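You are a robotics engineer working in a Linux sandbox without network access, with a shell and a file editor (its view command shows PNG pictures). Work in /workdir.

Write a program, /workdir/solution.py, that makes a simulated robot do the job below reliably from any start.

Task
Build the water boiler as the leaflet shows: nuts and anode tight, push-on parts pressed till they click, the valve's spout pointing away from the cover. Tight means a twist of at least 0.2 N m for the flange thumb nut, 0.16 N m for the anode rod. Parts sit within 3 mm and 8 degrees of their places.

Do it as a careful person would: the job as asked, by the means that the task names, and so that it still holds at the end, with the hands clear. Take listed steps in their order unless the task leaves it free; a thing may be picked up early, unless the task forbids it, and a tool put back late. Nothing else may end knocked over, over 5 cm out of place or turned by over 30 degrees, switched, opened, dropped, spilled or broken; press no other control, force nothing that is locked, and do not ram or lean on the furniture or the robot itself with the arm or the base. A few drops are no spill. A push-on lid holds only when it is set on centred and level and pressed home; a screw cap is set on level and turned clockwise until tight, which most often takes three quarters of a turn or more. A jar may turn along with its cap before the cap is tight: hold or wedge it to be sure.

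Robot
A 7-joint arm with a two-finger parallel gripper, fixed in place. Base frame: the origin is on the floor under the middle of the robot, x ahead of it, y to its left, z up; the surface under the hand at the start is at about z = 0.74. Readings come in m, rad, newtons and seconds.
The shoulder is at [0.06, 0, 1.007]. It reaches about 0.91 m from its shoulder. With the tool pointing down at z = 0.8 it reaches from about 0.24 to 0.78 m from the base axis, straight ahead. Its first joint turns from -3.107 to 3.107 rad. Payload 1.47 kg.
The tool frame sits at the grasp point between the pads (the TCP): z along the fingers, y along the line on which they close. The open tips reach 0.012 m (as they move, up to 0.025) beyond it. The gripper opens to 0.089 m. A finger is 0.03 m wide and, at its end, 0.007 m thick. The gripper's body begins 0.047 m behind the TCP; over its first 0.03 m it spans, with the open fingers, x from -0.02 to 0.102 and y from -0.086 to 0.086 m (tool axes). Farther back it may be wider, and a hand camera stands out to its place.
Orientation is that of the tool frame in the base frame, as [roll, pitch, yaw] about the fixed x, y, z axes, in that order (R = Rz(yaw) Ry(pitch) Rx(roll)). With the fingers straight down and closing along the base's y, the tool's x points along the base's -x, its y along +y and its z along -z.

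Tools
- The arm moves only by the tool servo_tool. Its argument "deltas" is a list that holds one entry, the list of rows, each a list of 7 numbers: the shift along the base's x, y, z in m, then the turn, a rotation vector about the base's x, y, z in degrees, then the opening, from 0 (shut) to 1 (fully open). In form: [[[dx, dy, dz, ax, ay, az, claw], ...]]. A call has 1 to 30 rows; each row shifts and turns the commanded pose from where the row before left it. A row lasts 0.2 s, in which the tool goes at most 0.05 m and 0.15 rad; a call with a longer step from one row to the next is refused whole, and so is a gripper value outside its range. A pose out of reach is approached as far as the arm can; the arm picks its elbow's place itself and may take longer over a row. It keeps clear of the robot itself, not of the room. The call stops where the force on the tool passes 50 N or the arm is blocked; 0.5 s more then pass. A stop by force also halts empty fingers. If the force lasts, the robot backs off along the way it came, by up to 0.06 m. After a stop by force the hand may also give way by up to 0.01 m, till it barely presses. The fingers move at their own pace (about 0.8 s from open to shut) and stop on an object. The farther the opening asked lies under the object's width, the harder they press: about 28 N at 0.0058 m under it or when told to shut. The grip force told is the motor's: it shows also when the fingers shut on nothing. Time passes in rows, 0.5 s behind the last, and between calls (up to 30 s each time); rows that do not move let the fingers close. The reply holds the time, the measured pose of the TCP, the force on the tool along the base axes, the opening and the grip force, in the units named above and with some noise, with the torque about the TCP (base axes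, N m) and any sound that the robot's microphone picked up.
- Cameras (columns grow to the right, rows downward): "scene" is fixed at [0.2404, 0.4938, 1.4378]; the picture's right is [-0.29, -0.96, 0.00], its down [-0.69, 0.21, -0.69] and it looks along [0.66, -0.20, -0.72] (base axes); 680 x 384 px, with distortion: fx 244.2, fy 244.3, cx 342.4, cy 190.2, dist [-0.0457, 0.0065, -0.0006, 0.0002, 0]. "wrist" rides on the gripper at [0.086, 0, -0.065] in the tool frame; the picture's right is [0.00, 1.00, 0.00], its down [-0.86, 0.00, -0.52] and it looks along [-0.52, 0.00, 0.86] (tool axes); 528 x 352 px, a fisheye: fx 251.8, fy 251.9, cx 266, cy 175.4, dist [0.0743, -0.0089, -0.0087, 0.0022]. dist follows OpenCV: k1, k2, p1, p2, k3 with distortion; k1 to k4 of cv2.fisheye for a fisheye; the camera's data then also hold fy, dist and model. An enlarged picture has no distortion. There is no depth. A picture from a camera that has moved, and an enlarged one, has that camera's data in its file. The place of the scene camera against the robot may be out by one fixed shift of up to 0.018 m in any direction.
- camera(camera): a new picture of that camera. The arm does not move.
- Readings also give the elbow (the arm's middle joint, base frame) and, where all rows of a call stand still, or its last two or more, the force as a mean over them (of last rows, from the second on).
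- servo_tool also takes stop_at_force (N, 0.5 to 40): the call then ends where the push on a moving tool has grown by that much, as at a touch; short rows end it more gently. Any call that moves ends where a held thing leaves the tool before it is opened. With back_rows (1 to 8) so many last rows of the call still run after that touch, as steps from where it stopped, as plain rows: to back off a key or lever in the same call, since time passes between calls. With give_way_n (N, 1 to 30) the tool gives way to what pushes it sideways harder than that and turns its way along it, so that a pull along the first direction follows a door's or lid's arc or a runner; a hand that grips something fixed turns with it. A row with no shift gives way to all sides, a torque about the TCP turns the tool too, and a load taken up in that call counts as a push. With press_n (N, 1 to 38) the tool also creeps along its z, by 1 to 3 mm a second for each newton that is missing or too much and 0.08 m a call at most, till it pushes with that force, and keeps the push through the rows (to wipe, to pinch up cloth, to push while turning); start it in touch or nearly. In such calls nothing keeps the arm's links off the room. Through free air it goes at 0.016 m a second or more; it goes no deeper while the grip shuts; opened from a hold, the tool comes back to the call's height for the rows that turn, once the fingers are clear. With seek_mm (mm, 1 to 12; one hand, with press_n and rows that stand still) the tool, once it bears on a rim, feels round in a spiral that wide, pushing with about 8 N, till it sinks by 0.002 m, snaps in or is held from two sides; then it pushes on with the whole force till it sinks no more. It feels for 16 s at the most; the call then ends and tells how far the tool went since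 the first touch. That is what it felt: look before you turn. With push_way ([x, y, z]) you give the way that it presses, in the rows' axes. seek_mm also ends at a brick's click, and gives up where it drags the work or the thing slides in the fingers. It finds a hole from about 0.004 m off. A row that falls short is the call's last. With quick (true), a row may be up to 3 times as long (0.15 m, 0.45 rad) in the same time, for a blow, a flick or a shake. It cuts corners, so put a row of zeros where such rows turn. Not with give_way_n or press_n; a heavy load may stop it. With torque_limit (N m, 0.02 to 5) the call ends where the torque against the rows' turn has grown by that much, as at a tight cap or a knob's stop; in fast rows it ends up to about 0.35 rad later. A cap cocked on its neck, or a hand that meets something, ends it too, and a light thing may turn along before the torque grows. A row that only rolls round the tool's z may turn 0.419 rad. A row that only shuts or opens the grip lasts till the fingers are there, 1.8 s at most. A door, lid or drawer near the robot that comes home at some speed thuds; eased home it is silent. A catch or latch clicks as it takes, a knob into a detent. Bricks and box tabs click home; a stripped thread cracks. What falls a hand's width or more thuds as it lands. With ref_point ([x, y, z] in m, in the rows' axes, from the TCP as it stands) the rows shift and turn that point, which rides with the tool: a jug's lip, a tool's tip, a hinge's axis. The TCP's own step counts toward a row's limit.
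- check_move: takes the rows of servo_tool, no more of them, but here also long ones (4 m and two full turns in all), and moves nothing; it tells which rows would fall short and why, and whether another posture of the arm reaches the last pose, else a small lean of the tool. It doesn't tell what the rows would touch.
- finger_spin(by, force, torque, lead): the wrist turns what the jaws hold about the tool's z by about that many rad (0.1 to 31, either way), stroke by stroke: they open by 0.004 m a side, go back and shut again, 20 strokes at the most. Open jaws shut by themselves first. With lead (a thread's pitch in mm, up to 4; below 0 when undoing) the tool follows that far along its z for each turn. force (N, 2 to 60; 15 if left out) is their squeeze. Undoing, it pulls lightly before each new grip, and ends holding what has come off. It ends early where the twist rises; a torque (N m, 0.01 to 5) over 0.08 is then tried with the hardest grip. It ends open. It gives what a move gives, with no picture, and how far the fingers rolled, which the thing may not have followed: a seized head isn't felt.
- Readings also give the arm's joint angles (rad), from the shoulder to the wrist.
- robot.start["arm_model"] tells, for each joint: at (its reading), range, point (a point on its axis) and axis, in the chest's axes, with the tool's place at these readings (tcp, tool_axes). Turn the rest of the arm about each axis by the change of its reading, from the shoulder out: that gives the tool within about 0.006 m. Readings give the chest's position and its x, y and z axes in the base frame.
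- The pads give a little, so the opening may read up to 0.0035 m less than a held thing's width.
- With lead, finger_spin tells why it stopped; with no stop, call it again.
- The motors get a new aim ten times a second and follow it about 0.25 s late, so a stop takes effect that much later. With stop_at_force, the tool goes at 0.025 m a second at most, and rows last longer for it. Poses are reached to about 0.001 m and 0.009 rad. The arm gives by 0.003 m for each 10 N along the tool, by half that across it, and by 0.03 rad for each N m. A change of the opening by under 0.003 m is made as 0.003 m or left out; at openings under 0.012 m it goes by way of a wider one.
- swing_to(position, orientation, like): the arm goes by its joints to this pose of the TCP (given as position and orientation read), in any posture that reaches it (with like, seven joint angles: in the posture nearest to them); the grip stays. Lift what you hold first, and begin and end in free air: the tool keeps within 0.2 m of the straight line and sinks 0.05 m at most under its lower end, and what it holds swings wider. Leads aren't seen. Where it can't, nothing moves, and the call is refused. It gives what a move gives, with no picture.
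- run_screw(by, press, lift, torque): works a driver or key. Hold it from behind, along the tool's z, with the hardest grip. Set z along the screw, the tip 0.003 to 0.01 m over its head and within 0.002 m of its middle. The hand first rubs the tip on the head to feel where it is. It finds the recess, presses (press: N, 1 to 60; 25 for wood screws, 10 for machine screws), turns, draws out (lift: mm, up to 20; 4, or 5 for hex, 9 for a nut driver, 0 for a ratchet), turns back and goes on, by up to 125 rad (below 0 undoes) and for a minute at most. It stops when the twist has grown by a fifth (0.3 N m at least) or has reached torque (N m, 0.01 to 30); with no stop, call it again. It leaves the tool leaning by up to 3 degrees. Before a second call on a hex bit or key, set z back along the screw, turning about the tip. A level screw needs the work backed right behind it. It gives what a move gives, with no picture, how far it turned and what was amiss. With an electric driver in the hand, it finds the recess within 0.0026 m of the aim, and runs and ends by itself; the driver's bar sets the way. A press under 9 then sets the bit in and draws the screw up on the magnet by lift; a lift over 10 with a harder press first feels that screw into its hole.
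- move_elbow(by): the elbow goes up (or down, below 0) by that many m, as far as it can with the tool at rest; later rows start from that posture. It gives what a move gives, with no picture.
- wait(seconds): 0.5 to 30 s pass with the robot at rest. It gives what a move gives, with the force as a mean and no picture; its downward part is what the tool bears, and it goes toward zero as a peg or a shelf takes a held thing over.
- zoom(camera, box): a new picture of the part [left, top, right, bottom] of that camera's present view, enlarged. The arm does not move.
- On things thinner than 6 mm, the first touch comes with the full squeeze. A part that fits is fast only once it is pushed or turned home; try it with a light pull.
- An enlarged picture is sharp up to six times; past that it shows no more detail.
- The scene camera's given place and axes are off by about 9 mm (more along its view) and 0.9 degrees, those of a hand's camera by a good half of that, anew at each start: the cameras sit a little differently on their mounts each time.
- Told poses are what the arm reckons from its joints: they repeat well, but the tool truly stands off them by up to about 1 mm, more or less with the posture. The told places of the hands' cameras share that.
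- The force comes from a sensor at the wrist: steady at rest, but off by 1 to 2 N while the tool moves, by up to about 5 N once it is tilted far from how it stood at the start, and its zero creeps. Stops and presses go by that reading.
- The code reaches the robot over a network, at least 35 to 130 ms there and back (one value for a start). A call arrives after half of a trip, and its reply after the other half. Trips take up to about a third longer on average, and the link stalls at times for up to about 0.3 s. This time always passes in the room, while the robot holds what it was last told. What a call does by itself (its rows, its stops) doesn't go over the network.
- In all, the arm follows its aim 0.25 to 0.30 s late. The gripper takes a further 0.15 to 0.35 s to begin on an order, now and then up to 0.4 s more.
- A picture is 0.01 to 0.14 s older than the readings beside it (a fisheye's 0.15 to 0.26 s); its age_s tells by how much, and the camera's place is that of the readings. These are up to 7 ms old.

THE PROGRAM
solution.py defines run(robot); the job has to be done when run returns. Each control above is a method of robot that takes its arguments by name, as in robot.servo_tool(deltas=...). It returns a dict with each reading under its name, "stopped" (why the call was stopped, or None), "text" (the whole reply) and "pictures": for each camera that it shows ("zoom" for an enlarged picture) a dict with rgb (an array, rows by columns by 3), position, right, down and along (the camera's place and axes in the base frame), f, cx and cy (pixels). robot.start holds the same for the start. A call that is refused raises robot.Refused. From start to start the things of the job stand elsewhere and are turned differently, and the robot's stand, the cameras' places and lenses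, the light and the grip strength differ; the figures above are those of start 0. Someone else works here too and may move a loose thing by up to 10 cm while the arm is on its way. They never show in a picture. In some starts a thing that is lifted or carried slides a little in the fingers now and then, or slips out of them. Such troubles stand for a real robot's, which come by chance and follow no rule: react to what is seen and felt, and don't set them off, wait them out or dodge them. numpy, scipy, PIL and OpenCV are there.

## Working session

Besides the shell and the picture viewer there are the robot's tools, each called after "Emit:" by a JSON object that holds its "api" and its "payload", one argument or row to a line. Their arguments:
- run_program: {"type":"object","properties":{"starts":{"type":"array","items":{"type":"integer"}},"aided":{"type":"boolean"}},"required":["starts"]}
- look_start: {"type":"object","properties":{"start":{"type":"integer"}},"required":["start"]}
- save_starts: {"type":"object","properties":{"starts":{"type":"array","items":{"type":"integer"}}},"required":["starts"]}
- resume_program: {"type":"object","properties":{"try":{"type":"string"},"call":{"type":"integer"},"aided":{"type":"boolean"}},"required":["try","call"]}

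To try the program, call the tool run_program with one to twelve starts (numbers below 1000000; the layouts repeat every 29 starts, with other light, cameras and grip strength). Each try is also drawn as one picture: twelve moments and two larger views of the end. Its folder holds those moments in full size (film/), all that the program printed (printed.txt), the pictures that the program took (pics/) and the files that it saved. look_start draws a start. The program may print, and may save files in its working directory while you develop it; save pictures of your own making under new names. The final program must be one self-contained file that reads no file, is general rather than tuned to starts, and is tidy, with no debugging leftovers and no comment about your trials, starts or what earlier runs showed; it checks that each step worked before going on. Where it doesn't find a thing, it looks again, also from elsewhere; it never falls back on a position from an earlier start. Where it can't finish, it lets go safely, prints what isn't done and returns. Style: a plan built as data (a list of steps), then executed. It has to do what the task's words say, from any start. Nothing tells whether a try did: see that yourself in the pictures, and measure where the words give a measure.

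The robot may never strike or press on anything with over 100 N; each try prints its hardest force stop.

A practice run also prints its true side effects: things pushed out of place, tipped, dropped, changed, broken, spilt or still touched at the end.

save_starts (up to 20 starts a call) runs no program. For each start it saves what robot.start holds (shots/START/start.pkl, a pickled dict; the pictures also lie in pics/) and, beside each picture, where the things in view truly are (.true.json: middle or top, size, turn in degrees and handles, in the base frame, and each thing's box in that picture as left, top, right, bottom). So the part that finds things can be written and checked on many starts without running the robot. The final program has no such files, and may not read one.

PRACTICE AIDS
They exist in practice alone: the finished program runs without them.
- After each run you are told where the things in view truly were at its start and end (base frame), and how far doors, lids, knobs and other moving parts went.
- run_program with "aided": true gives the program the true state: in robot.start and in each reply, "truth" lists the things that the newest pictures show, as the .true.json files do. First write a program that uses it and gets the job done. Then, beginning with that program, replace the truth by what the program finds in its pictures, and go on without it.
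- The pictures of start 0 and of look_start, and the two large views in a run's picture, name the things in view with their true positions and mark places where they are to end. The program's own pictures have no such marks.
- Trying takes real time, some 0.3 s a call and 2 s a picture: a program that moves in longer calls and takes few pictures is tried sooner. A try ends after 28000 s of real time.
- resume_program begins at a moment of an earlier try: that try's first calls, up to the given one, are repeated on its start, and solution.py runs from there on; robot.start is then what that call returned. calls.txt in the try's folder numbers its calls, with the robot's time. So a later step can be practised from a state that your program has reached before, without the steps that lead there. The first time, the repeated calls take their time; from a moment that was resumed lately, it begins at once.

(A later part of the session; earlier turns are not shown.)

```bash
cd /workdir && head -5 keep/048_start253/calls.txt; wc -l keep/048_start253/calls.txt keep/048_start260/calls.txt; ls keep/048_start253/pics | wc -l;  ls keep/048_start253/pics | head; cat keep/048_start253/pics/$(ls keep/048_start253/pics | grep zoom.json | head -1); cat ex/rep234.py; cat ex/rep234b.py; cat ex/hook.py; ls keep/048_start253/film
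```

```text
1 6.7 s servo_tool
2 9.3 s servo_tool
3 10.8 s move_elbow
4 12.0 s move_elbow
5 12.8 s servo_tool
  3010 keep/048_start253/calls.txt
  2872 keep/048_start260/calls.txt
  5882 total
1148
000_scene.json
000_scene.png
000_wrist.json
000_wrist.png
010_zoom.json
010_zoom.png
015_zoom.json
015_zoom.png
020_zoom.json
020_zoom.png
{"position": [0.3041, -0.2911, 1.16], "right": [0.1722, -0.985, 0.0002], "down": [-0.9606, -0.1678, 0.2218], "along": [-0.2185, -0.0384, -0.9751], "f": 445.8, "cx": 263.8, "cy": 394.8, "age_s": 0.214}exec(open('dev.py').read())
d='keep/042_start234'; D,sc,pc=replay_survey(d)
(el,),(stand,)=sc.of_kind('element'),sc.of_kind('stand'); stand.pose,stand.trust=standing_at(*el.pose[:2,3],yaw=heading(el.pose[:3,0])),FAIR
for s in PLAN[:12]:
    t=max(sc.of_kind(s.part),key=lambda t:t.trust); sc.things.remove(t); sc.tank.shape=sc.tank.shape.joined(t.shape,s.pose(s.home))
z=[int(l.split()[0]) for l in open(d+'/calls.txt') if l.split()[-1]=='zoom']
for n in z:
    if 940<n<1300: p=pc(n); print(n,round(p.f),p.eye.round(3),p.tool[:3,3].round(3),p.tool[:3,2].round(2))
pickle.dump((D,[(t.kind,t.pose,t.trust) for t in sc.things]),open('data/s234.pkl','wb'))
for t in sc.things: print(t.kind,t.middle.round(3),t.trust)
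exec(open('dev.py').read())
import base64
d='keep/042_start234'; D,things=pickle.load(open('data/s234.pkl','rb'))
pc=lambda n,w=.0887:Picture(raw(pic(d,n)),NOM,D['mount'],w,D['tint'])
K=Kinematics(D['model']); sc=Scene(K.shoulder); sc.set_table(D['corners']); sc.things=[Thing(k,SHAPES[k],p,t) for k,p,t in things]; sc.tank=sc.things[0]
built=[(s.part,s.pose(s.home)) for s in PLAN[:12]]
for k,p in built: sc.tank.shape=sc.tank.shape.joined(SHAPES[k],p)
(c,),(cap,)=sc.of_kind('cover'),sc.of_kind('anode cap'); c.pose=standing_at(.14,.48); cap.pose=standing_at(.52,.1); cap.trust=0
B=builder(D,sc); sc.search([pc(1006)]); pics=iter([pc(n) for n in (1010,1013,1017,1021,1024)]); B.view_closely=lambda *a:next(pics); print(B.study(cap),cap.pose)
def take(t,g):
    a=t.pose@inverse(g.grip); b=shift(z=.025)@g.target@inverse(g.grip); print(a[:3,3],a[:3,2],b[:3,3],b[:3,2],K.solve(a),K.solve(b))
    A=B.arm; A.joints=K.solve(a); A.aim=A.pose=a; A.width=A.opening=g.width; B.held,B.grip=t,g.grip; j=K.solve(b,0)
    poses,cost=min((B.route(j,bu,sc.relief(t),False) for bu in (0,-.1,.1,-.2)),key=lambda r:r[1])
    for p,q in list(zip(poses,itertools.accumulate(poses,K.follow,initial=A.joints)))[::3]: print(p[:3,3].round(2),q.round(2))
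B.take=take; B.set_down=lambda p:0; B.restage(cap)
S=dict(things=[(t.kind,t.pose,t.trust) for t in sc.things],built=built,told=NOM,**{k:D[k] for k in('corners','mount','tint','model')})
open('ex/res.py','w').write(f'''
import base64
_S=pickle.loads(base64.b64decode({base64.b64encode(pickle.dumps(S))!r}))
PLAN[:]=PLAN[12:13]
def _survey(B,turned):
    if turned: return
    A,sc=B.arm,B.scene; A.mount,A.tint=A.told_mount@inverse(_S['told'])@_S['mount'],_S['tint']; sc.set_table(_S['corners'])
    sc.things=[Thing(k,SHAPES[k],p,t,k==PLAN[0].part) for k,p,t in _S['things']]; sc.tank=sc.things[0]
    for k,p in _S['built']: sc.tank.shape=sc.tank.shape.joined(SHAPES[k],p)
    B.restage(sc.of_kind('anode cap')[0])
Builder.survey=_survey
_init=Arm.__init__
def _arm(s,robot):
    st=dict(robot.start); st.update(robot.wait(seconds=.5)); st.update(_S['model']); st['pictures']=robot.camera(camera='wrist')['pictures']
    robot.start=st; _init(s,robot)
Arm.__init__=_arm
''')

# ======== dev hooks
import traceback, sys
REC=[]; TRACE=[]; G={}
def _wrap(cls,name,pre=None,post=None):
    f=getattr(cls,name)
    def g(self,*a,**k):
        if pre: pre(self,*a,**k)
        r=f(self,*a,**k)
        if post: post(self,r,*a,**k)
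        return r
    setattr(cls,name,g)
def _n(): return G['R'].n
def _kind(shape): return next((k for k,s in SHAPES.items() if s is shape),'tank' if shape.reach>.15 else 'gasket')
def _lean(a): return round(np.arctan2(a[2,0],-a[2,2])/DEG)
_wrap(Arm,'enlarge',post=lambda s,p,b:setattr(p,'n',_n()))
_fit=fit_shape
def fit_shape(pictures,shape,pose,play,axes=None,others=(),pivot=None):
    out,share=_fit(pictures,shape,pose,play,axes,others,pivot)
    who=[f.name for f in traceback.extract_stack()[-4:-1]]
    if not {'search','offers','refresh','fit_mount','calibrate','find_pose','appraise'}&set(who):
        p=pictures[0]; w=who[-1] if who[-1]!='measure' else who[-2]
        if w=='fit_held' and play[0]!=2: return out,share
        o=Outline(p,shape,out,1,others,count=1500)
        REC.append(dict(n=p.n,who=w,kind=_kind(shape),pose=pose,out=out,share=share,play=play,width=p.width,tool=p.tool,px=np.float32(o.pixels),border=o.border))
        c=shape.middle if pivot is None else pivot
        print(f'   fit[{p.n}] {w} {_kind(shape)} d',((apply(out,c)-apply(pose,c))/MM).round(1),(turn_between(pose,out)/DEG).round(1),round(share,2))
    return out,share
_fh=fit_held
def fit_held(p,shape,e,others,area):
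    out=_fh(p,shape,e,others,area); REC[-1].update(final=out,things=_things(G['B'].scene),built=list(G.get('built',[])))
    if REC[-1]['share']<.7: print('   -> held d',((apply(out,shape.middle)-apply(e,shape.middle))/MM).round(1),(turn_between(e,out)/DEG).round(1))
    return out
def _truth(kind,near):
    l=[t for t in G['R'].truth if TRUE.get(t['name'])==kind]
    if l:
        t=min(l,key=lambda t:norm(np.array(t['centre'])-near)); return f"truth d{((np.array(t['centre'])-near)/MM).round()} tilt {t['tilt']} yaw {t['yaw']} z {[round(z/MM-740) for z in t['foot_top_z']]}"
    return ''
TRUE={'boiler tank':'tank','flange gasket':'gasket','heating element':'element','insulating bush':'bush','flange thumb nut':'nut','anode cap':'anode cap','terminal cover':'cover','thermostat knob':'knob','red pipe collar':'red collar','blue pipe collar':'blue collar','pipe end cap':'pipe cap','rod thermostat':'thermostat','anode rod':'anode','safety valve':'valve','pilot lens':'lamp'}
def _take(s,t,g):
    a=t.pose@inverse(g.grip); b=g.target@inverse(g.grip)
    print(f' take[{_n()}] {t.kind} at',t.middle.round(3),'tilt',round(tilt(t.pose)/DEG),'lean',_lean(a),_lean(b),'roll',round(a[2,1],2),'cost',round(g.cost,1),'w',round(g.width/MM,1),round(g.opening/MM,1),'grip',(g.grip[:3,3]/MM).round(1),_truth(t.kind,t.middle))
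_wrap(Handler,'take',_take,lambda s,r,t,g:print('   held w',s.arm.width,s.arm.reply['finger_force'],'f',s.arm.force,'q',s.arm.joints.round(2)))
_wrap(Handler,'release',lambda s:print(f'   release[{_n()}] foot',((inverse(s.scene.tank.pose)@s.arm.pose@s.grip)[:3,3]/MM).round(1),'tilt',round(tilt(s.arm.pose@s.grip)/DEG,1),'f',s.arm.force,_truth(s.held.kind,apply(s.arm.pose@s.grip,s.held.shape.middle))))
def _note(s,reply):
    B=G.get('B'); TRACE.append((_n(),reply['time'],s.pose,s.joints,s.force,s.width,reply['finger_force']))
    if B and B.held and (reply['stopped'] or 'heard' in reply['text']): print('      foot',((inverse(B.scene.tank.pose)@s.pose@B.grip)[:3,3]/MM).round(1))
_wrap(Arm,'note',post=lambda s,r,reply:_note(s,reply))
def _dump():
    B=G['B']; pickle.dump(dict(stud=STUD,corners=G.get('corners'),shoulder=B.scene.shoulder,model={k:G['R'].start[k] for k in('arm_model','chest position')},rec=REC,trace=TRACE,mount=B.arm.mount,told=B.arm.told_mount,tint=B.arm.tint,things=[(t.kind,t.pose,t.trust) for t in B.scene.things]),open('rec.pkl','wb'))

_wrap(Builder,'looks_home',post=lambda s,r,step,t:print(f'   LOOKS HOME {step.part} {r}'))
_wrap(Builder,'height_on_place',post=lambda s,r,step,t:np.isfinite(r) and print('   ON PLACE',round(r,1),t.trust))
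_wrap(Builder,'spout_error',post=lambda s,r,step,t:print(f'   SPOUT[{_n()}] {r/DEG:.1f}'))
STUD=[]; PICS=[]
def _things(sc): return [(t.kind,t.pose,t.trust) for t in sc.things]
def _fresh_truth(kind):
    if 'truth' not in G['R'].start: return []
    G['R'].camera(camera='wrist'); return [t for t in G['R'].truth if TRUE.get(t['name'])==kind]
_wrap(Scene,'set_table',lambda s,c:G.update(corners=c))
_wrap(Pilot,'view_closely',post=lambda s,p,*a:p and PICS.append((p.n,p.width)))
def _study0(s,t,*seeds): PICS.clear(); STUD.append(dict(what='study',kind=t.kind,index=s.scene.things.index(t),seeds=[t.pose,*seeds],things=_things(s.scene),built=list(G.get('built',[]))))
def _study1(s,r,t,*seeds):
    tr=_fresh_truth(t.kind); STUD[-1].update(pics=list(PICS),pose=t.pose,trust=t.trust,truth=tr)
    print(f'  STUDY[{_n()}] {t.kind} views {len(PICS)} trust {t.trust:.2f} at',t.middle.round(3),'tilt',round(tilt(t.pose)/DEG),_truth(t.kind,t.middle))
_wrap(Pilot,'study',_study0,_study1)
def _suspect(s,r,P,t):
    STUD.append(dict(what='suspect',kind=t.kind,index=s.things.index(t),things=_things(s),pics=[(p.n,p.width) for p in P],built=list(G.get('built',[])))); print(f'  suspect[{_n()}] {t.kind}',t.middle.round(3) if t.trust else None)
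_wrap(Scene,'suspect',post=_suspect)
_wrap(Shape,'joined',lambda s,o,p:G.setdefault('built',[]).append((_kind(o),p)))
def _recover(s):
    e=sys.exc_info()[1]
    if e and not isinstance(e,Trouble): print('CRASH',traceback.format_exc())
_wrap(Handler,'recover',_recover)
_wrap(Arm,'nudge',post=lambda s,r,w:print('      nudge',(w/MM).round(1),'->',s.push.round(1),'z',round(s.pose[2,3]/MM,1)))
def _step(s,step): print(f'=== {step.part} [{_n()}] t',s.arm.reply['time'],'cpu',round(time.process_time()-G['t0'])); _dump()
_wrap(Builder,'build',_step)
_wrap(Builder,'survey',post=lambda s,r,*a:print('survey',' '.join(f'{t.kind}:{t.trust:.2f}' for t in s.scene.things)))
_wrap(Builder,'__init__',post=lambda s,r,robot:G.update(B=s))
_wrap(Trouble,'__init__',lambda s,m:print(f'TROUBLE[{_n()}]',m,[f.name for f in traceback.extract_stack()[-7:-2]]))
_run=run
def run(robot):
    cv2.setNumThreads(1); G['R']=Spy(robot); G['t0']=time.process_time()
    try: _run(G['R'])
    except Exception: print('CRASH',traceback.format_exc()); _print(traceback.format_exc()[-300:])
    _dump()
_wrap(Arm,'raise_elbow',lambda s,c=False:c and abs(s.joints[2])>.15 and print('   CRAMPED',_n(),s.joints.round(2),s.pose[:3,3]),lambda s,r,c=False:c and abs(s.joints[2])>.15 and print('        ->',s.joints.round(2),s.pose[:3,3]))
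_wrap(Pilot,'cross',lambda s,g,j,b:b and print('   BY JOINTS',_n(),s.arm.joints.round(2),'->',j.round(2),s.held and s.held.kind),lambda s,r,g,j,b:(b or not r) and print('   CROSS',_n(),'by joints' if b else 'by rows',r,s.arm.joints.round(2)))
_wrap(Builder,'make_room',post=lambda s,r,t,sp,m:print('   MAKE ROOM',_n(),t.kind,sp,r and m[-1].kind))
00_0s.png
01_70s.png
02_218s.png
03_437s.png
04_780s.png
05_1205s.png
06_1648s.png
07_2509s.png
08_2928s.png
09_3428s.png
10_4224s.png
11_4736s.png
```

View /workdir/keep/048_start253/film.png

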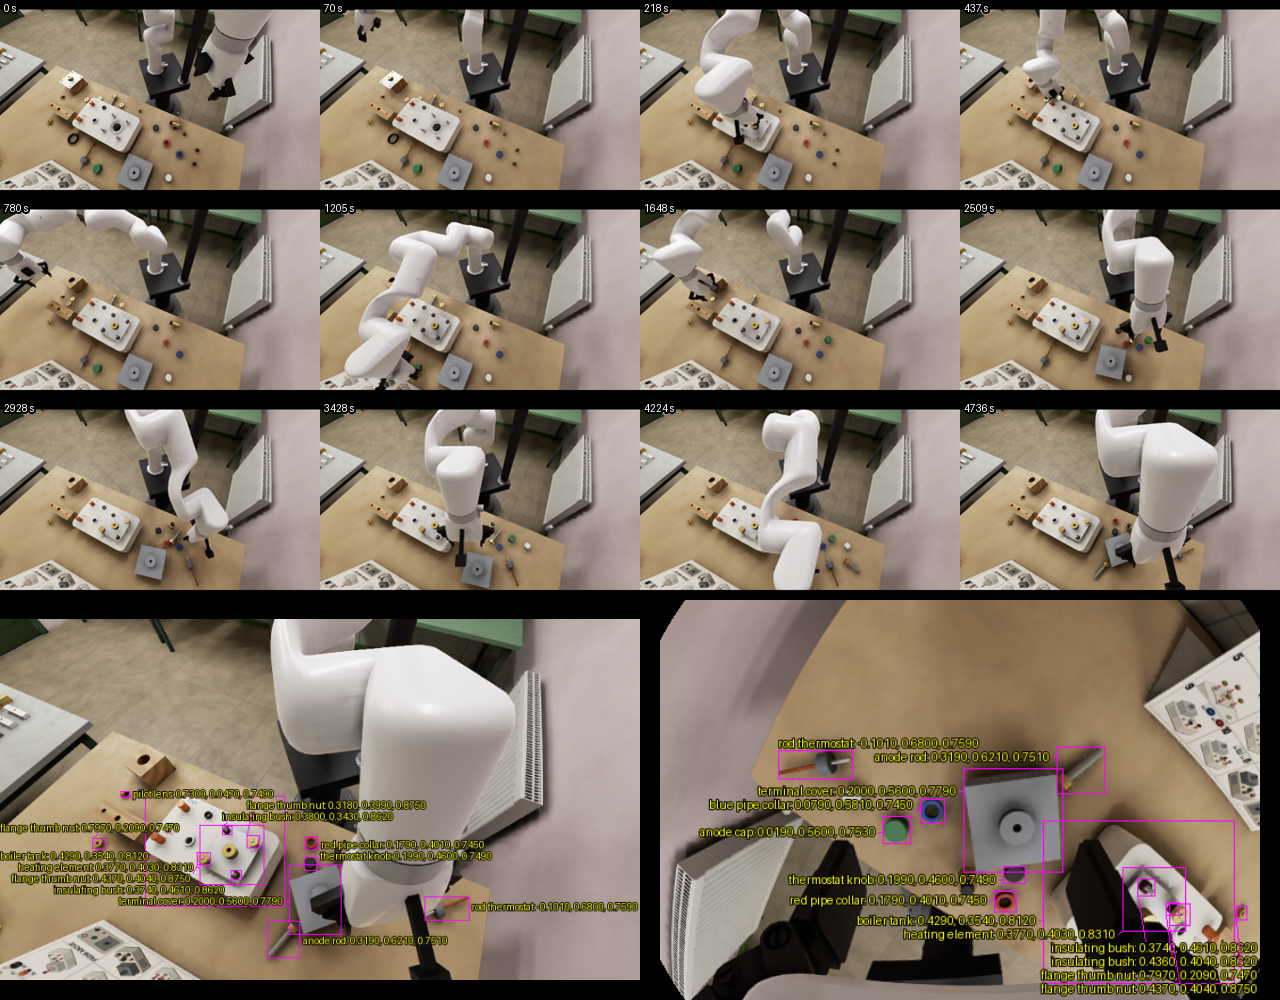

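```bash
cd /workdir && cat > ex/rep253.py <<'E'
exec(open('dev.py').read())
d=sys.argv[1]; D,sc,pc=replay_survey(d)
print(D['corners'])
for t in sc.things: print(t.kind,None if t.pose is None else t.middle.round(3),round(t.trust,2), None if t.pose is None else round(float(sc.inland[tuple(cell_of(t.middle))]),3))
pickle.dump(D,open('data/s%s.pkl'%d[-3:],'wb'))
calls=[l.split() for l in open(d+'/calls.txt')]
a,b=int(sys.argv[2]),int(sys.argv[3])
for c in calls:
    n=int(c[0])
    if c[-1]=='zoom' and a<n<b: p=pc(n); print(n,c[1],round(p.f),p.tool[:3,3].round(3),p.tool[:3,2].round(2))
E
python3 ex/rep253.py keep/048_start253 330 1150; sed -n '330,700p' keep/048_start253/calls.txt | grep -v servo_tool | grep -v zoom | head -40
```

```text
[[-0.2546  0.6844]
 [ 0.8099 -0.3037]
 [ 1.3027  0.2272]
 [ 0.2382  1.2153]]
tank [0.429 0.355 0.812] 0.89 0.223
leaflet [0.642 0.621 0.876] 0.86 0.162
cover [0.341 0.623 0.779] 0.83 0.358
element [ 0.631 -0.018  0.793] 0.94 0.089
rack [0.679 0.199 0.786] 0.66 0.279
stand None 0.0 None
thermostat [0.567 0.471 0.758] 0.87 0.321
blue collar [0.111 0.613 0.746] 0.83 0.196
red collar [0.157 0.536 0.746] 0.81 0.172
anode cap [0.525 0.551 0.753] 0.76 0.291
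anode [0.405 0.194 0.75 ] 0.81 0.091
valve [0.083 0.46  0.753] 0.83 0.066
gasket [0.651 0.358 0.746] 0.92 0.345
knob [0.187 0.441 0.749] 0.78 0.122
pipe cap [0.202 0.693 0.754] 0.87 0.316
lamp [0.731 0.047 0.749] 0.84 0.203
bush [0.014 0.624 0.746] 0.86 0.139
bush [0.057 0.679 0.746] 0.85 0.207
bush [0.045 0.525 0.746] 0.82 0.087
bush [0.251 0.313 0.745] 0.79 0.074
nut [0.482 0.145 0.747] 0.83 0.105
nut [0.565 0.125 0.747] 0.81 0.149
nut [0.351 0.236 0.747] 0.74 0.084
nut [0.797 0.209 0.747] 0.69 0.354
331 498.6 1321 [0.479 0.129 0.829] [ 0.58  0.64 -0.5 ]
341 514.5 1373 [0.522 0.1   0.795] [-0.5  -0.   -0.87]
350 525.5 446 [0.445 0.088 1.006] [ 0.31  0.07 -0.95]
354 532.4 676 [0.479 0.04  0.816] [-0.  0. -1.]
357 536.8 677 [0.53  0.05  0.817] [-0. -0. -1.]
361 541.4 663 [0.444 0.062 0.84 ] [ 0.31  0.05 -0.95]
365 546.2 678 [0.521 0.101 0.816] [-0. -0. -1.]
368 550.6 676 [0.47  0.091 0.816] [ 0.  0. -1.]
371 561.6 1402 [0.478 0.07  0.83 ] [ 0.77 -0.   -0.64]
387 582.3 446 [0.445 0.061 1.006] [ 0.31  0.05 -0.95]
391 588.7 910 [0.501 0.034 0.85 ] [ 0.  0. -1.]
395 594.3 680 [0.572 0.075 0.81 ] [-0.  0. -1.]
399 598.7 667 [0.485 0.085 0.833] [ 0.31  0.06 -0.95]
403 602.8 904 [0.581 0.156 0.849] [ 0.  0. -1.]
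407 608.4 682 [0.509 0.115 0.81 ] [-0.01 -0.   -1.  ]
417 647.3 1359 [0.531 0.095 0.831] [ 0.77  0.   -0.64]
427 662.6 1375 [0.524 0.1   0.801] [-0.64  0.   -0.77]
438 676.3 446 [0.445 0.088 1.006] [ 0.31  0.07 -0.95]
442 683.1 681 [0.484 0.067 0.817] [ 0.  0. -1.]
446 688.4 680 [0.534 0.079 0.817] [-0.  0. -1.]
450 692.6 671 [0.447 0.086 0.84 ] [ 0.31  0.07 -0.95]
454 696.8 1208 [0.567 0.201 0.91 ] [-0.  0. -1.]
462 706.8 1210 [0.4   0.163 0.91 ] [-0.  0. -1.]
466 719.4 1400 [0.481 0.097 0.83 ] [ 0.76  0.03 -0.64]
499 768.1 446 [0.616 0.099 1.006] [ 0.31  0.06 -0.95]
503 775.2 680 [0.664 0.086 0.81 ] [ 0.  0. -1.]
507 782.0 1214 [0.747 0.013 0.904] [ 0.  0. -1.]
511 787.7 891 [0.629 0.107 0.888] [ 0.31  0.06 -0.95]
515 792.9 1205 [0.69  0.153 0.957] [ 0. -0. -1.]
519 798.1 1202 [0.584 0.185 0.903] [ 0. -0. -1.]
524 842.0 1446 [0.685 0.117 0.827] [ 0.  0. -1.]
534 858.2 1384 [0.56  0.121 0.791] [-0.01  0.   -1.  ]
543 868.7 446 [0.505 0.108 1.007] [ 0.31  0.07 -0.95]
547 875.3 675 [0.54 0.09 0.81] [-0.  0. -1.]
550 879.7 678 [0.592 0.104 0.81 ] [-0.  0. -1.]
554 884.0 899 [0.504 0.11  0.887] [ 0.31  0.07 -0.95]
559 889.0 1209 [0.622 0.226 0.903] [-0.  0. -1.]
564 897.4 1187 [0.439 0.135 0.904] [-0. -0. -1.]
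568 923.3 1321 [0.547 0.114 0.83 ] [ 0.73  0.47 -0.5 ]
578 940.2 1375 [0.442 0.114 0.8  ] [ 0.36 -0.38 -0.85]
589 955.8 446 [0.405 0.087 1.006] [ 0.31  0.08 -0.95]
593 962.5 672 [0.427 0.074 0.81 ] [ 0.  0. -1.]
597 967.6 675 [0.478 0.089 0.811] [-0. -0. -1.]
601 972.2 678 [0.39  0.091 0.833] [ 0.3   0.08 -0.95]
606 977.3 1198 [0.544 0.178 0.904] [ 0.  0. -1.]
611 984.9 910 [0.381 0.142 0.85 ] [ 0. -0. -1.]
615 997.5 1446 [0.444 0.105 0.826] [ 0.  0. -1.]
628 1013.1 446 [0.39  0.091 1.006] [ 0.3   0.08 -0.95]
634 1019.0 446 [0.452 0.191 1.018] [ 0.19 -0.07 -0.98]
639 1025.3 446 [0.298 0.199 0.997] [ 0.42 -0.29 -0.86]
643 1034.3 446 [ 0.365 -0.05   0.996] [ 0.21  0.47 -0.86]
651 1043.8 446 [0.494 0.037 1.018] [ 0.13  0.16 -0.98]
655 1048.6 446 [0.505 0.268 1.007] [ 0.27  0.16 -0.95]
659 1056.3 667 [0.655 0.17  0.901] [ 0.  0. -1.]
662 1060.7 665 [0.705 0.187 0.901] [ 0. -0. -1.]
666 1065.3 695 [0.617 0.186 0.925] [ 0.3   0.1  -0.95]
670 1069.5 665 [0.687 0.237 0.901] [ 0.  0. -1.]
673 1073.9 666 [0.637 0.22  0.901] [ 0. -0. -1.]
680 1086.1 446 [0.276 0.166 1.007] [-0.11  0.28 -0.95]
685 1096.0 446 [ 0.332 -0.033  1.007] [ 0.04 -0.3  -0.95]
691 1103.5 446 [ 0.58  -0.002  1.007] [ 0.32 -0.   -0.95]
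697 1110.6 446 [ 0.409 -0.06   1.067] [ 0.17  0.27 -0.95]
701 1115.0 446 [0.378 0.156 1.066] [-0.02  0.32 -0.95]
705 1119.3 446 [0.225 0.313 1.067] [-0.2   0.24 -0.95]
709 1123.7 446 [0.01  0.351 1.066] [-0.31  0.08 -0.95]
714 1128.8 446 [-0.109  0.548  1.066] [-0.32  0.05 -0.95]
717 1134.1 446 [0.088 0.543 1.066] [ 0.02  0.32 -0.95]
720 1137.3 446 [0.314 0.481 1.067] [ 0.15  0.28 -0.95]
725 1142.5 446 [0.493 0.328 1.067] [ 0.25  0.19 -0.95]
729 1147.1 446 [0.591 0.113 1.066] [ 0.31  0.07 -0.95]
733 1151.3 446 [ 0.59  -0.121  1.067] [ 0.31 -0.07 -0.95]
739 1157.4 446 [ 0.681 -0.329  1.066] [ 0.28 -0.15 -0.95]
742 1161.2 446 [ 0.763 -0.023  1.066] [ 0.32 -0.01 -0.95]
746 1166.1 446 [0.702 0.287 1.066] [ 0.29  0.13 -0.95]
750 1170.9 446 [0.512 0.54  1.066] [ 0.2   0.24 -0.95]
754 1175.7 446 [0.23  0.682 1.066] [ 0.08  0.31 -0.95]
758 1180.8 446 [-0.033  0.672  1.063] [-0.34  0.25 -0.91]
763 1196.7 446 [0.488 0.508 1.006] [ 0.2   0.24 -0.95]
767 1207.3 1354 [0.521 0.548 0.834] [ 0.07  0.06 -1.  ]
778 1226.3 980 [0.046 0.558 0.799] [-0.08  0.03 -1.  ]
787 1239.2 446 [0.488 0.508 1.006] [ 0.2   0.24 -0.95]
793 1246.0 446 [0.17  0.386 1.006] [ 0.09  0.31 -0.95]
797 1251.6 1446 [0.187 0.439 0.828] [ 0.  0. -1.]
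807 1262.8 1113 [0.18  0.46  0.792] [ 0.  0. -1.]
816 1273.3 446 [0.17  0.386 1.007] [ 0.08  0.31 -0.95]
821 1283.1 666 [0.333 0.188 0.816] [-0.  0. -1.]
826 1289.1 1213 [0.441 0.163 0.91 ] [-0.01  0.01 -1.  ]
830 1294.7 634 [0.293 0.19  0.84 ] [ 0.24  0.2  -0.95]
834 1300.0 1216 [0.297 0.34  0.91 ] [-0. -0. -1.]
841 1308.0 666 [0.3   0.228 0.816] [ 0. -0. -1.]
847 1329.4 1284 [0.346 0.236 0.828] [ 0.86 -0.1  -0.5 ]
858 1350.2 1332 [0.517 0.096 0.794] [ 0.43  0.75 -0.5 ]
867 1361.8 446 [0.465 0.089 1.006] [ 0.31  0.06 -0.95]
871 1368.3 677 [0.5  0.07 0.81] [-0.  0. -1.]
874 1372.7 679 [0.551 0.082 0.81 ] [-0.  0. -1.]
877 1376.2 670 [0.463 0.09  0.834] [ 0.31  0.07 -0.95]
881 1380.7 1208 [0.583 0.204 0.903] [-0. -0. -1.]
887 1389.0 1212 [0.416 0.166 0.904] [ 0.  0. -1.]
891 1403.6 1446 [0.517 0.1   0.827] [ 0.  0. -1.]
900 1418.2 824 [0.317 0.401 0.933] [-0.    0.01 -1.  ]
901 1418.4 284 [0.317 0.401 0.933] [-0.    0.01 -1.  ]
954 1611.8 313 [0.318 0.398 0.941] [-0.01  0.   -1.  ]
955 1612.3 1000 [0.318 0.398 0.941] [-0.01  0.   -1.  ]
959 1619.2 446 [0.601 0.081 1.007] [ 0.31  0.05 -0.95]
963 1626.3 1219 [0.552 0.03  0.905] [-0.  0. -1.]
968 1634.3 1192 [0.756 0.017 0.904] [-0.  0. -1.]
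973 1639.4 886 [0.602 0.082 0.889] [ 0.31  0.05 -0.95]
977 1644.5 1194 [0.682 0.208 0.904] [ 0.  0. -1.]
981 1649.6 900 [0.599 0.132 0.851] [ 0. -0. -1.]
985 1664.0 1450 [0.656 0.087 0.829] [ 0.05  0.07 -1.  ]
994 1679.2 862 [0.435 0.404 0.935] [ 0.07  0.05 -1.  ]
995 1679.4 306 [0.435 0.404 0.935] [ 0.07  0.05 -1.  ]
1046 1869.5 318 [0.436 0.404 0.941] [ 0.01 -0.   -1.  ]
1047 1870.0 1000 [0.436 0.404 0.941] [ 0.01 -0.   -1.  ]
1053 1877.1 446 [0.36  0.181 1.007] [-0.05  0.32 -0.95]
1060 1885.8 446 [0.323 0.317 1.018] [ 0.2   0.02 -0.98]
1065 1892.7 446 [0.179 0.263 0.997] [ 0.5  -0.1  -0.86]
1070 1902.1 446 [0.341 0.063 0.997] [ 0.01  0.51 -0.86]
1078 1911.5 446 [0.424 0.194 1.019] [ 0.05  0.2  -0.98]
1083 1917.3 446 [0.342 0.409 1.006] [ 0.18  0.26 -0.95]
1089 1926.0 446 [0.178 0.24  1.009] [-0.24  0.15 -0.96]
1094 1932.8 446 [ 0.325 -0.032  1.009] [ 0.06  0.28 -0.96]
1103 1943.3 446 [0.517 0.193 1.006] [ 0.29  0.12 -0.95]
1107 1951.0 668 [0.655 0.169 0.902] [-0. -0. -1.]
1110 1955.4 665 [0.705 0.186 0.901] [ 0. -0. -1.]
1114 1959.8 694 [0.617 0.185 0.925] [ 0.3   0.1  -0.95]
1118 1963.7 666 [0.687 0.236 0.901] [ 0.  0. -1.]
1121 1968.3 664 [0.638 0.218 0.901] [-0. -0. -1.]
1126 1979.0 446 [ 0.409 -0.061  1.066] [ 0.17  0.27 -0.95]
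1130 1983.5 446 [0.379 0.156 1.066] [-0.02  0.32 -0.95]
1134 1988.0 446 [0.226 0.313 1.067] [-0.21  0.24 -0.95]
1138 1992.3 446 [0.01  0.351 1.066] [-0.31  0.08 -0.95]
1143 1997.1 446 [-0.109  0.548  1.067] [-0.31  0.05 -0.95]
1146 2002.5 446 [0.088 0.543 1.067] [ 0.01  0.32 -0.95]
1149 2005.7 446 [0.314 0.48  1.066] [ 0.15  0.28 -0.95]
381 577.5 s move_elbow
382 578.4 s move_elbow
383 579.3 s move_elbow
385 581.4 s swing_to
412 642.1 s swing_to
413 643.6 s swing_to
414 645.4 s swing_to
434 673.5 s move_elbow
436 675.4 s swing_to
457 703.2 s move_elbow
458 704.2 s move_elbow
459 705.1 s move_elbow
475 734.5 s swing_to
476 735.5 s swing_to
477 736.6 s swing_to
480 741.9 s swing_to
481 742.9 s swing_to
484 747.9 s swing_to
485 748.9 s swing_to
488 754.0 s swing_to
489 754.9 s swing_to
494 763.1 s swing_to
495 764.5 s swing_to
496 765.9 s swing_to
497 767.2 s swing_to
585 952.9 s move_elbow
587 954.8 s swing_to
626 1012.2 s swing_to
632 1018.1 s swing_to
636 1023.6 s move_elbow
641 1033.4 s move_elbow
646 1039.7 s move_elbow
647 1040.6 s move_elbow
648 1041.5 s move_elbow
649 1042.9 s swing_to
653 1047.7 s swing_to
676 1083.2 s move_elbow
678 1085.2 s swing_to
682 1093.9 s move_elbow
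683 1095.0 s swing_to
```

```bash
cd /workdir && cat mont.py; python3 - <<'E'
import glob,os,subprocess
d='keep/048_start253'
z=[int(l.split()[0]) for l in open(d+'/calls.txt') if l.split()[-1]=='zoom']
fs=sorted(glob.glob(d+'/pics/*_zoom.png'),key=lambda f:int(os.path.basename(f).split('_')[0]))
print([ (n,os.path.basename(f)) for n,f in zip(z,fs) if 300<n<360])
sel=[f for n,f in zip(z,fs) if n in (z[z.index(331)-1],331,341,350,361,371,387,399,417,427,438,450,466,499,511,524,534,543,554,568,578,589,601,615)]
subprocess.run(['python3','mont.py','v/a.png','6','0.6',*sel],check=True)
E
```

```text
import sys,cv2,numpy as np
def mont(files,out,cols=2,scale=1.0,labels=True):
    ims=[cv2.imread(f) if isinstance(f,str) else f for f in files]
    ims=[cv2.resize(i,None,fx=scale,fy=scale,interpolation=cv2.INTER_CUBIC if scale>1 else cv2.INTER_AREA) for i in ims]
    h=max(i.shape[0] for i in ims); w=max(i.shape[1] for i in ims)
    rows=(len(ims)+cols-1)//cols
    M=np.zeros((rows*h,cols*w,3),np.uint8)
    for k,i in enumerate(ims):
        r,c=divmod(k,cols); M[r*h:r*h+i.shape[0],c*w:c*w+i.shape[1]]=i
        if labels and isinstance(files[k],str): cv2.putText(M,files[k][-28:],(c*w+3,r*h+12),0,0.4,(0,255,255),1)
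    cv2.imwrite(out,M)
if __name__=='__main__':
    mont(sys.argv[4:],sys.argv[1],int(sys.argv[2]),float(sys.argv[3]))
def pic(d,n):
    import glob,os
    z=[int(l.split()[0]) for l in open(d+'/calls.txt') if l.split()[-1]=='zoom']
    return sorted(glob.glob(d+'/pics/*_zoom.png'),key=lambda f:int(os.path.basename(f).split('_')[0]))[z.index(n)]
[(303, '343_zoom.png'), (307, '347_zoom.png'), (310, '350_zoom.png'), (315, '356_zoom.png'), (319, '360_zoom.png'), (327, '368_zoom.png'), (331, '373_zoom.png'), (341, '383_zoom.png'), (350, '393_zoom.png'), (354, '397_zoom.png'), (357, '400_zoom.png')]
```

```bash
cd /workdir && python3 -c "
import cv2
i=cv2.imread('v/a.png'); print(i.shape); cv2.imwrite('v/a.png',cv2.resize(i,None,fx=.85,fy=.85,interpolation=cv2.INTER_AREA))"
```

```text
(1268, 1902, 3)
```

View /workdir/v/a.png

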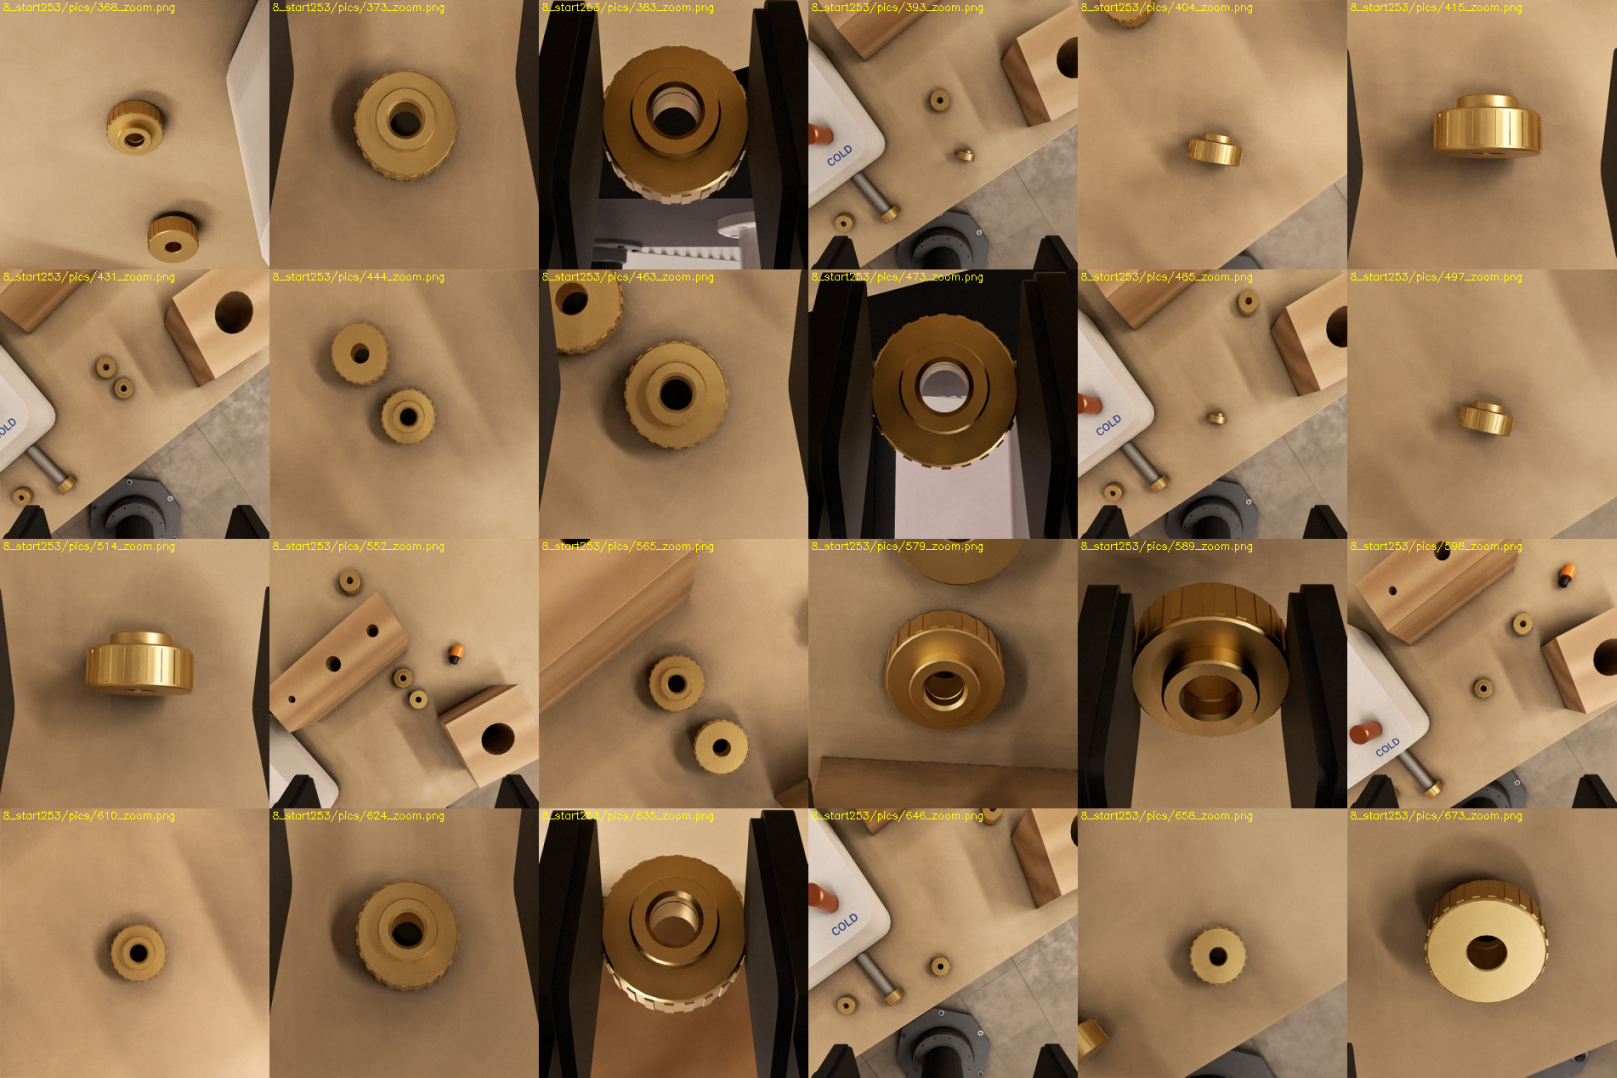

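```bash
cd /workdir && cat > show.py <<'E'
import sys
from mont import *
d=sys.argv[1]; cols=int(sys.argv[2]); sc=float(sys.argv[3]); ns=[int(a) for a in sys.argv[4:]]
ims=[]
for n in ns:
    i=cv2.imread(pic(d,n)); cv2.putText(i,str(n),(5,30),0,1,(0,255,255),2); ims.append(i)
mont(ims,'v/a.png',cols,sc)
E
python3 show.py keep/048_start253 5 0.6 628 634 639 643 651 655 666 680 701 742 746 763 793 816 830 847 858 867 959 1053 && echo ok
```

```text
ok
```

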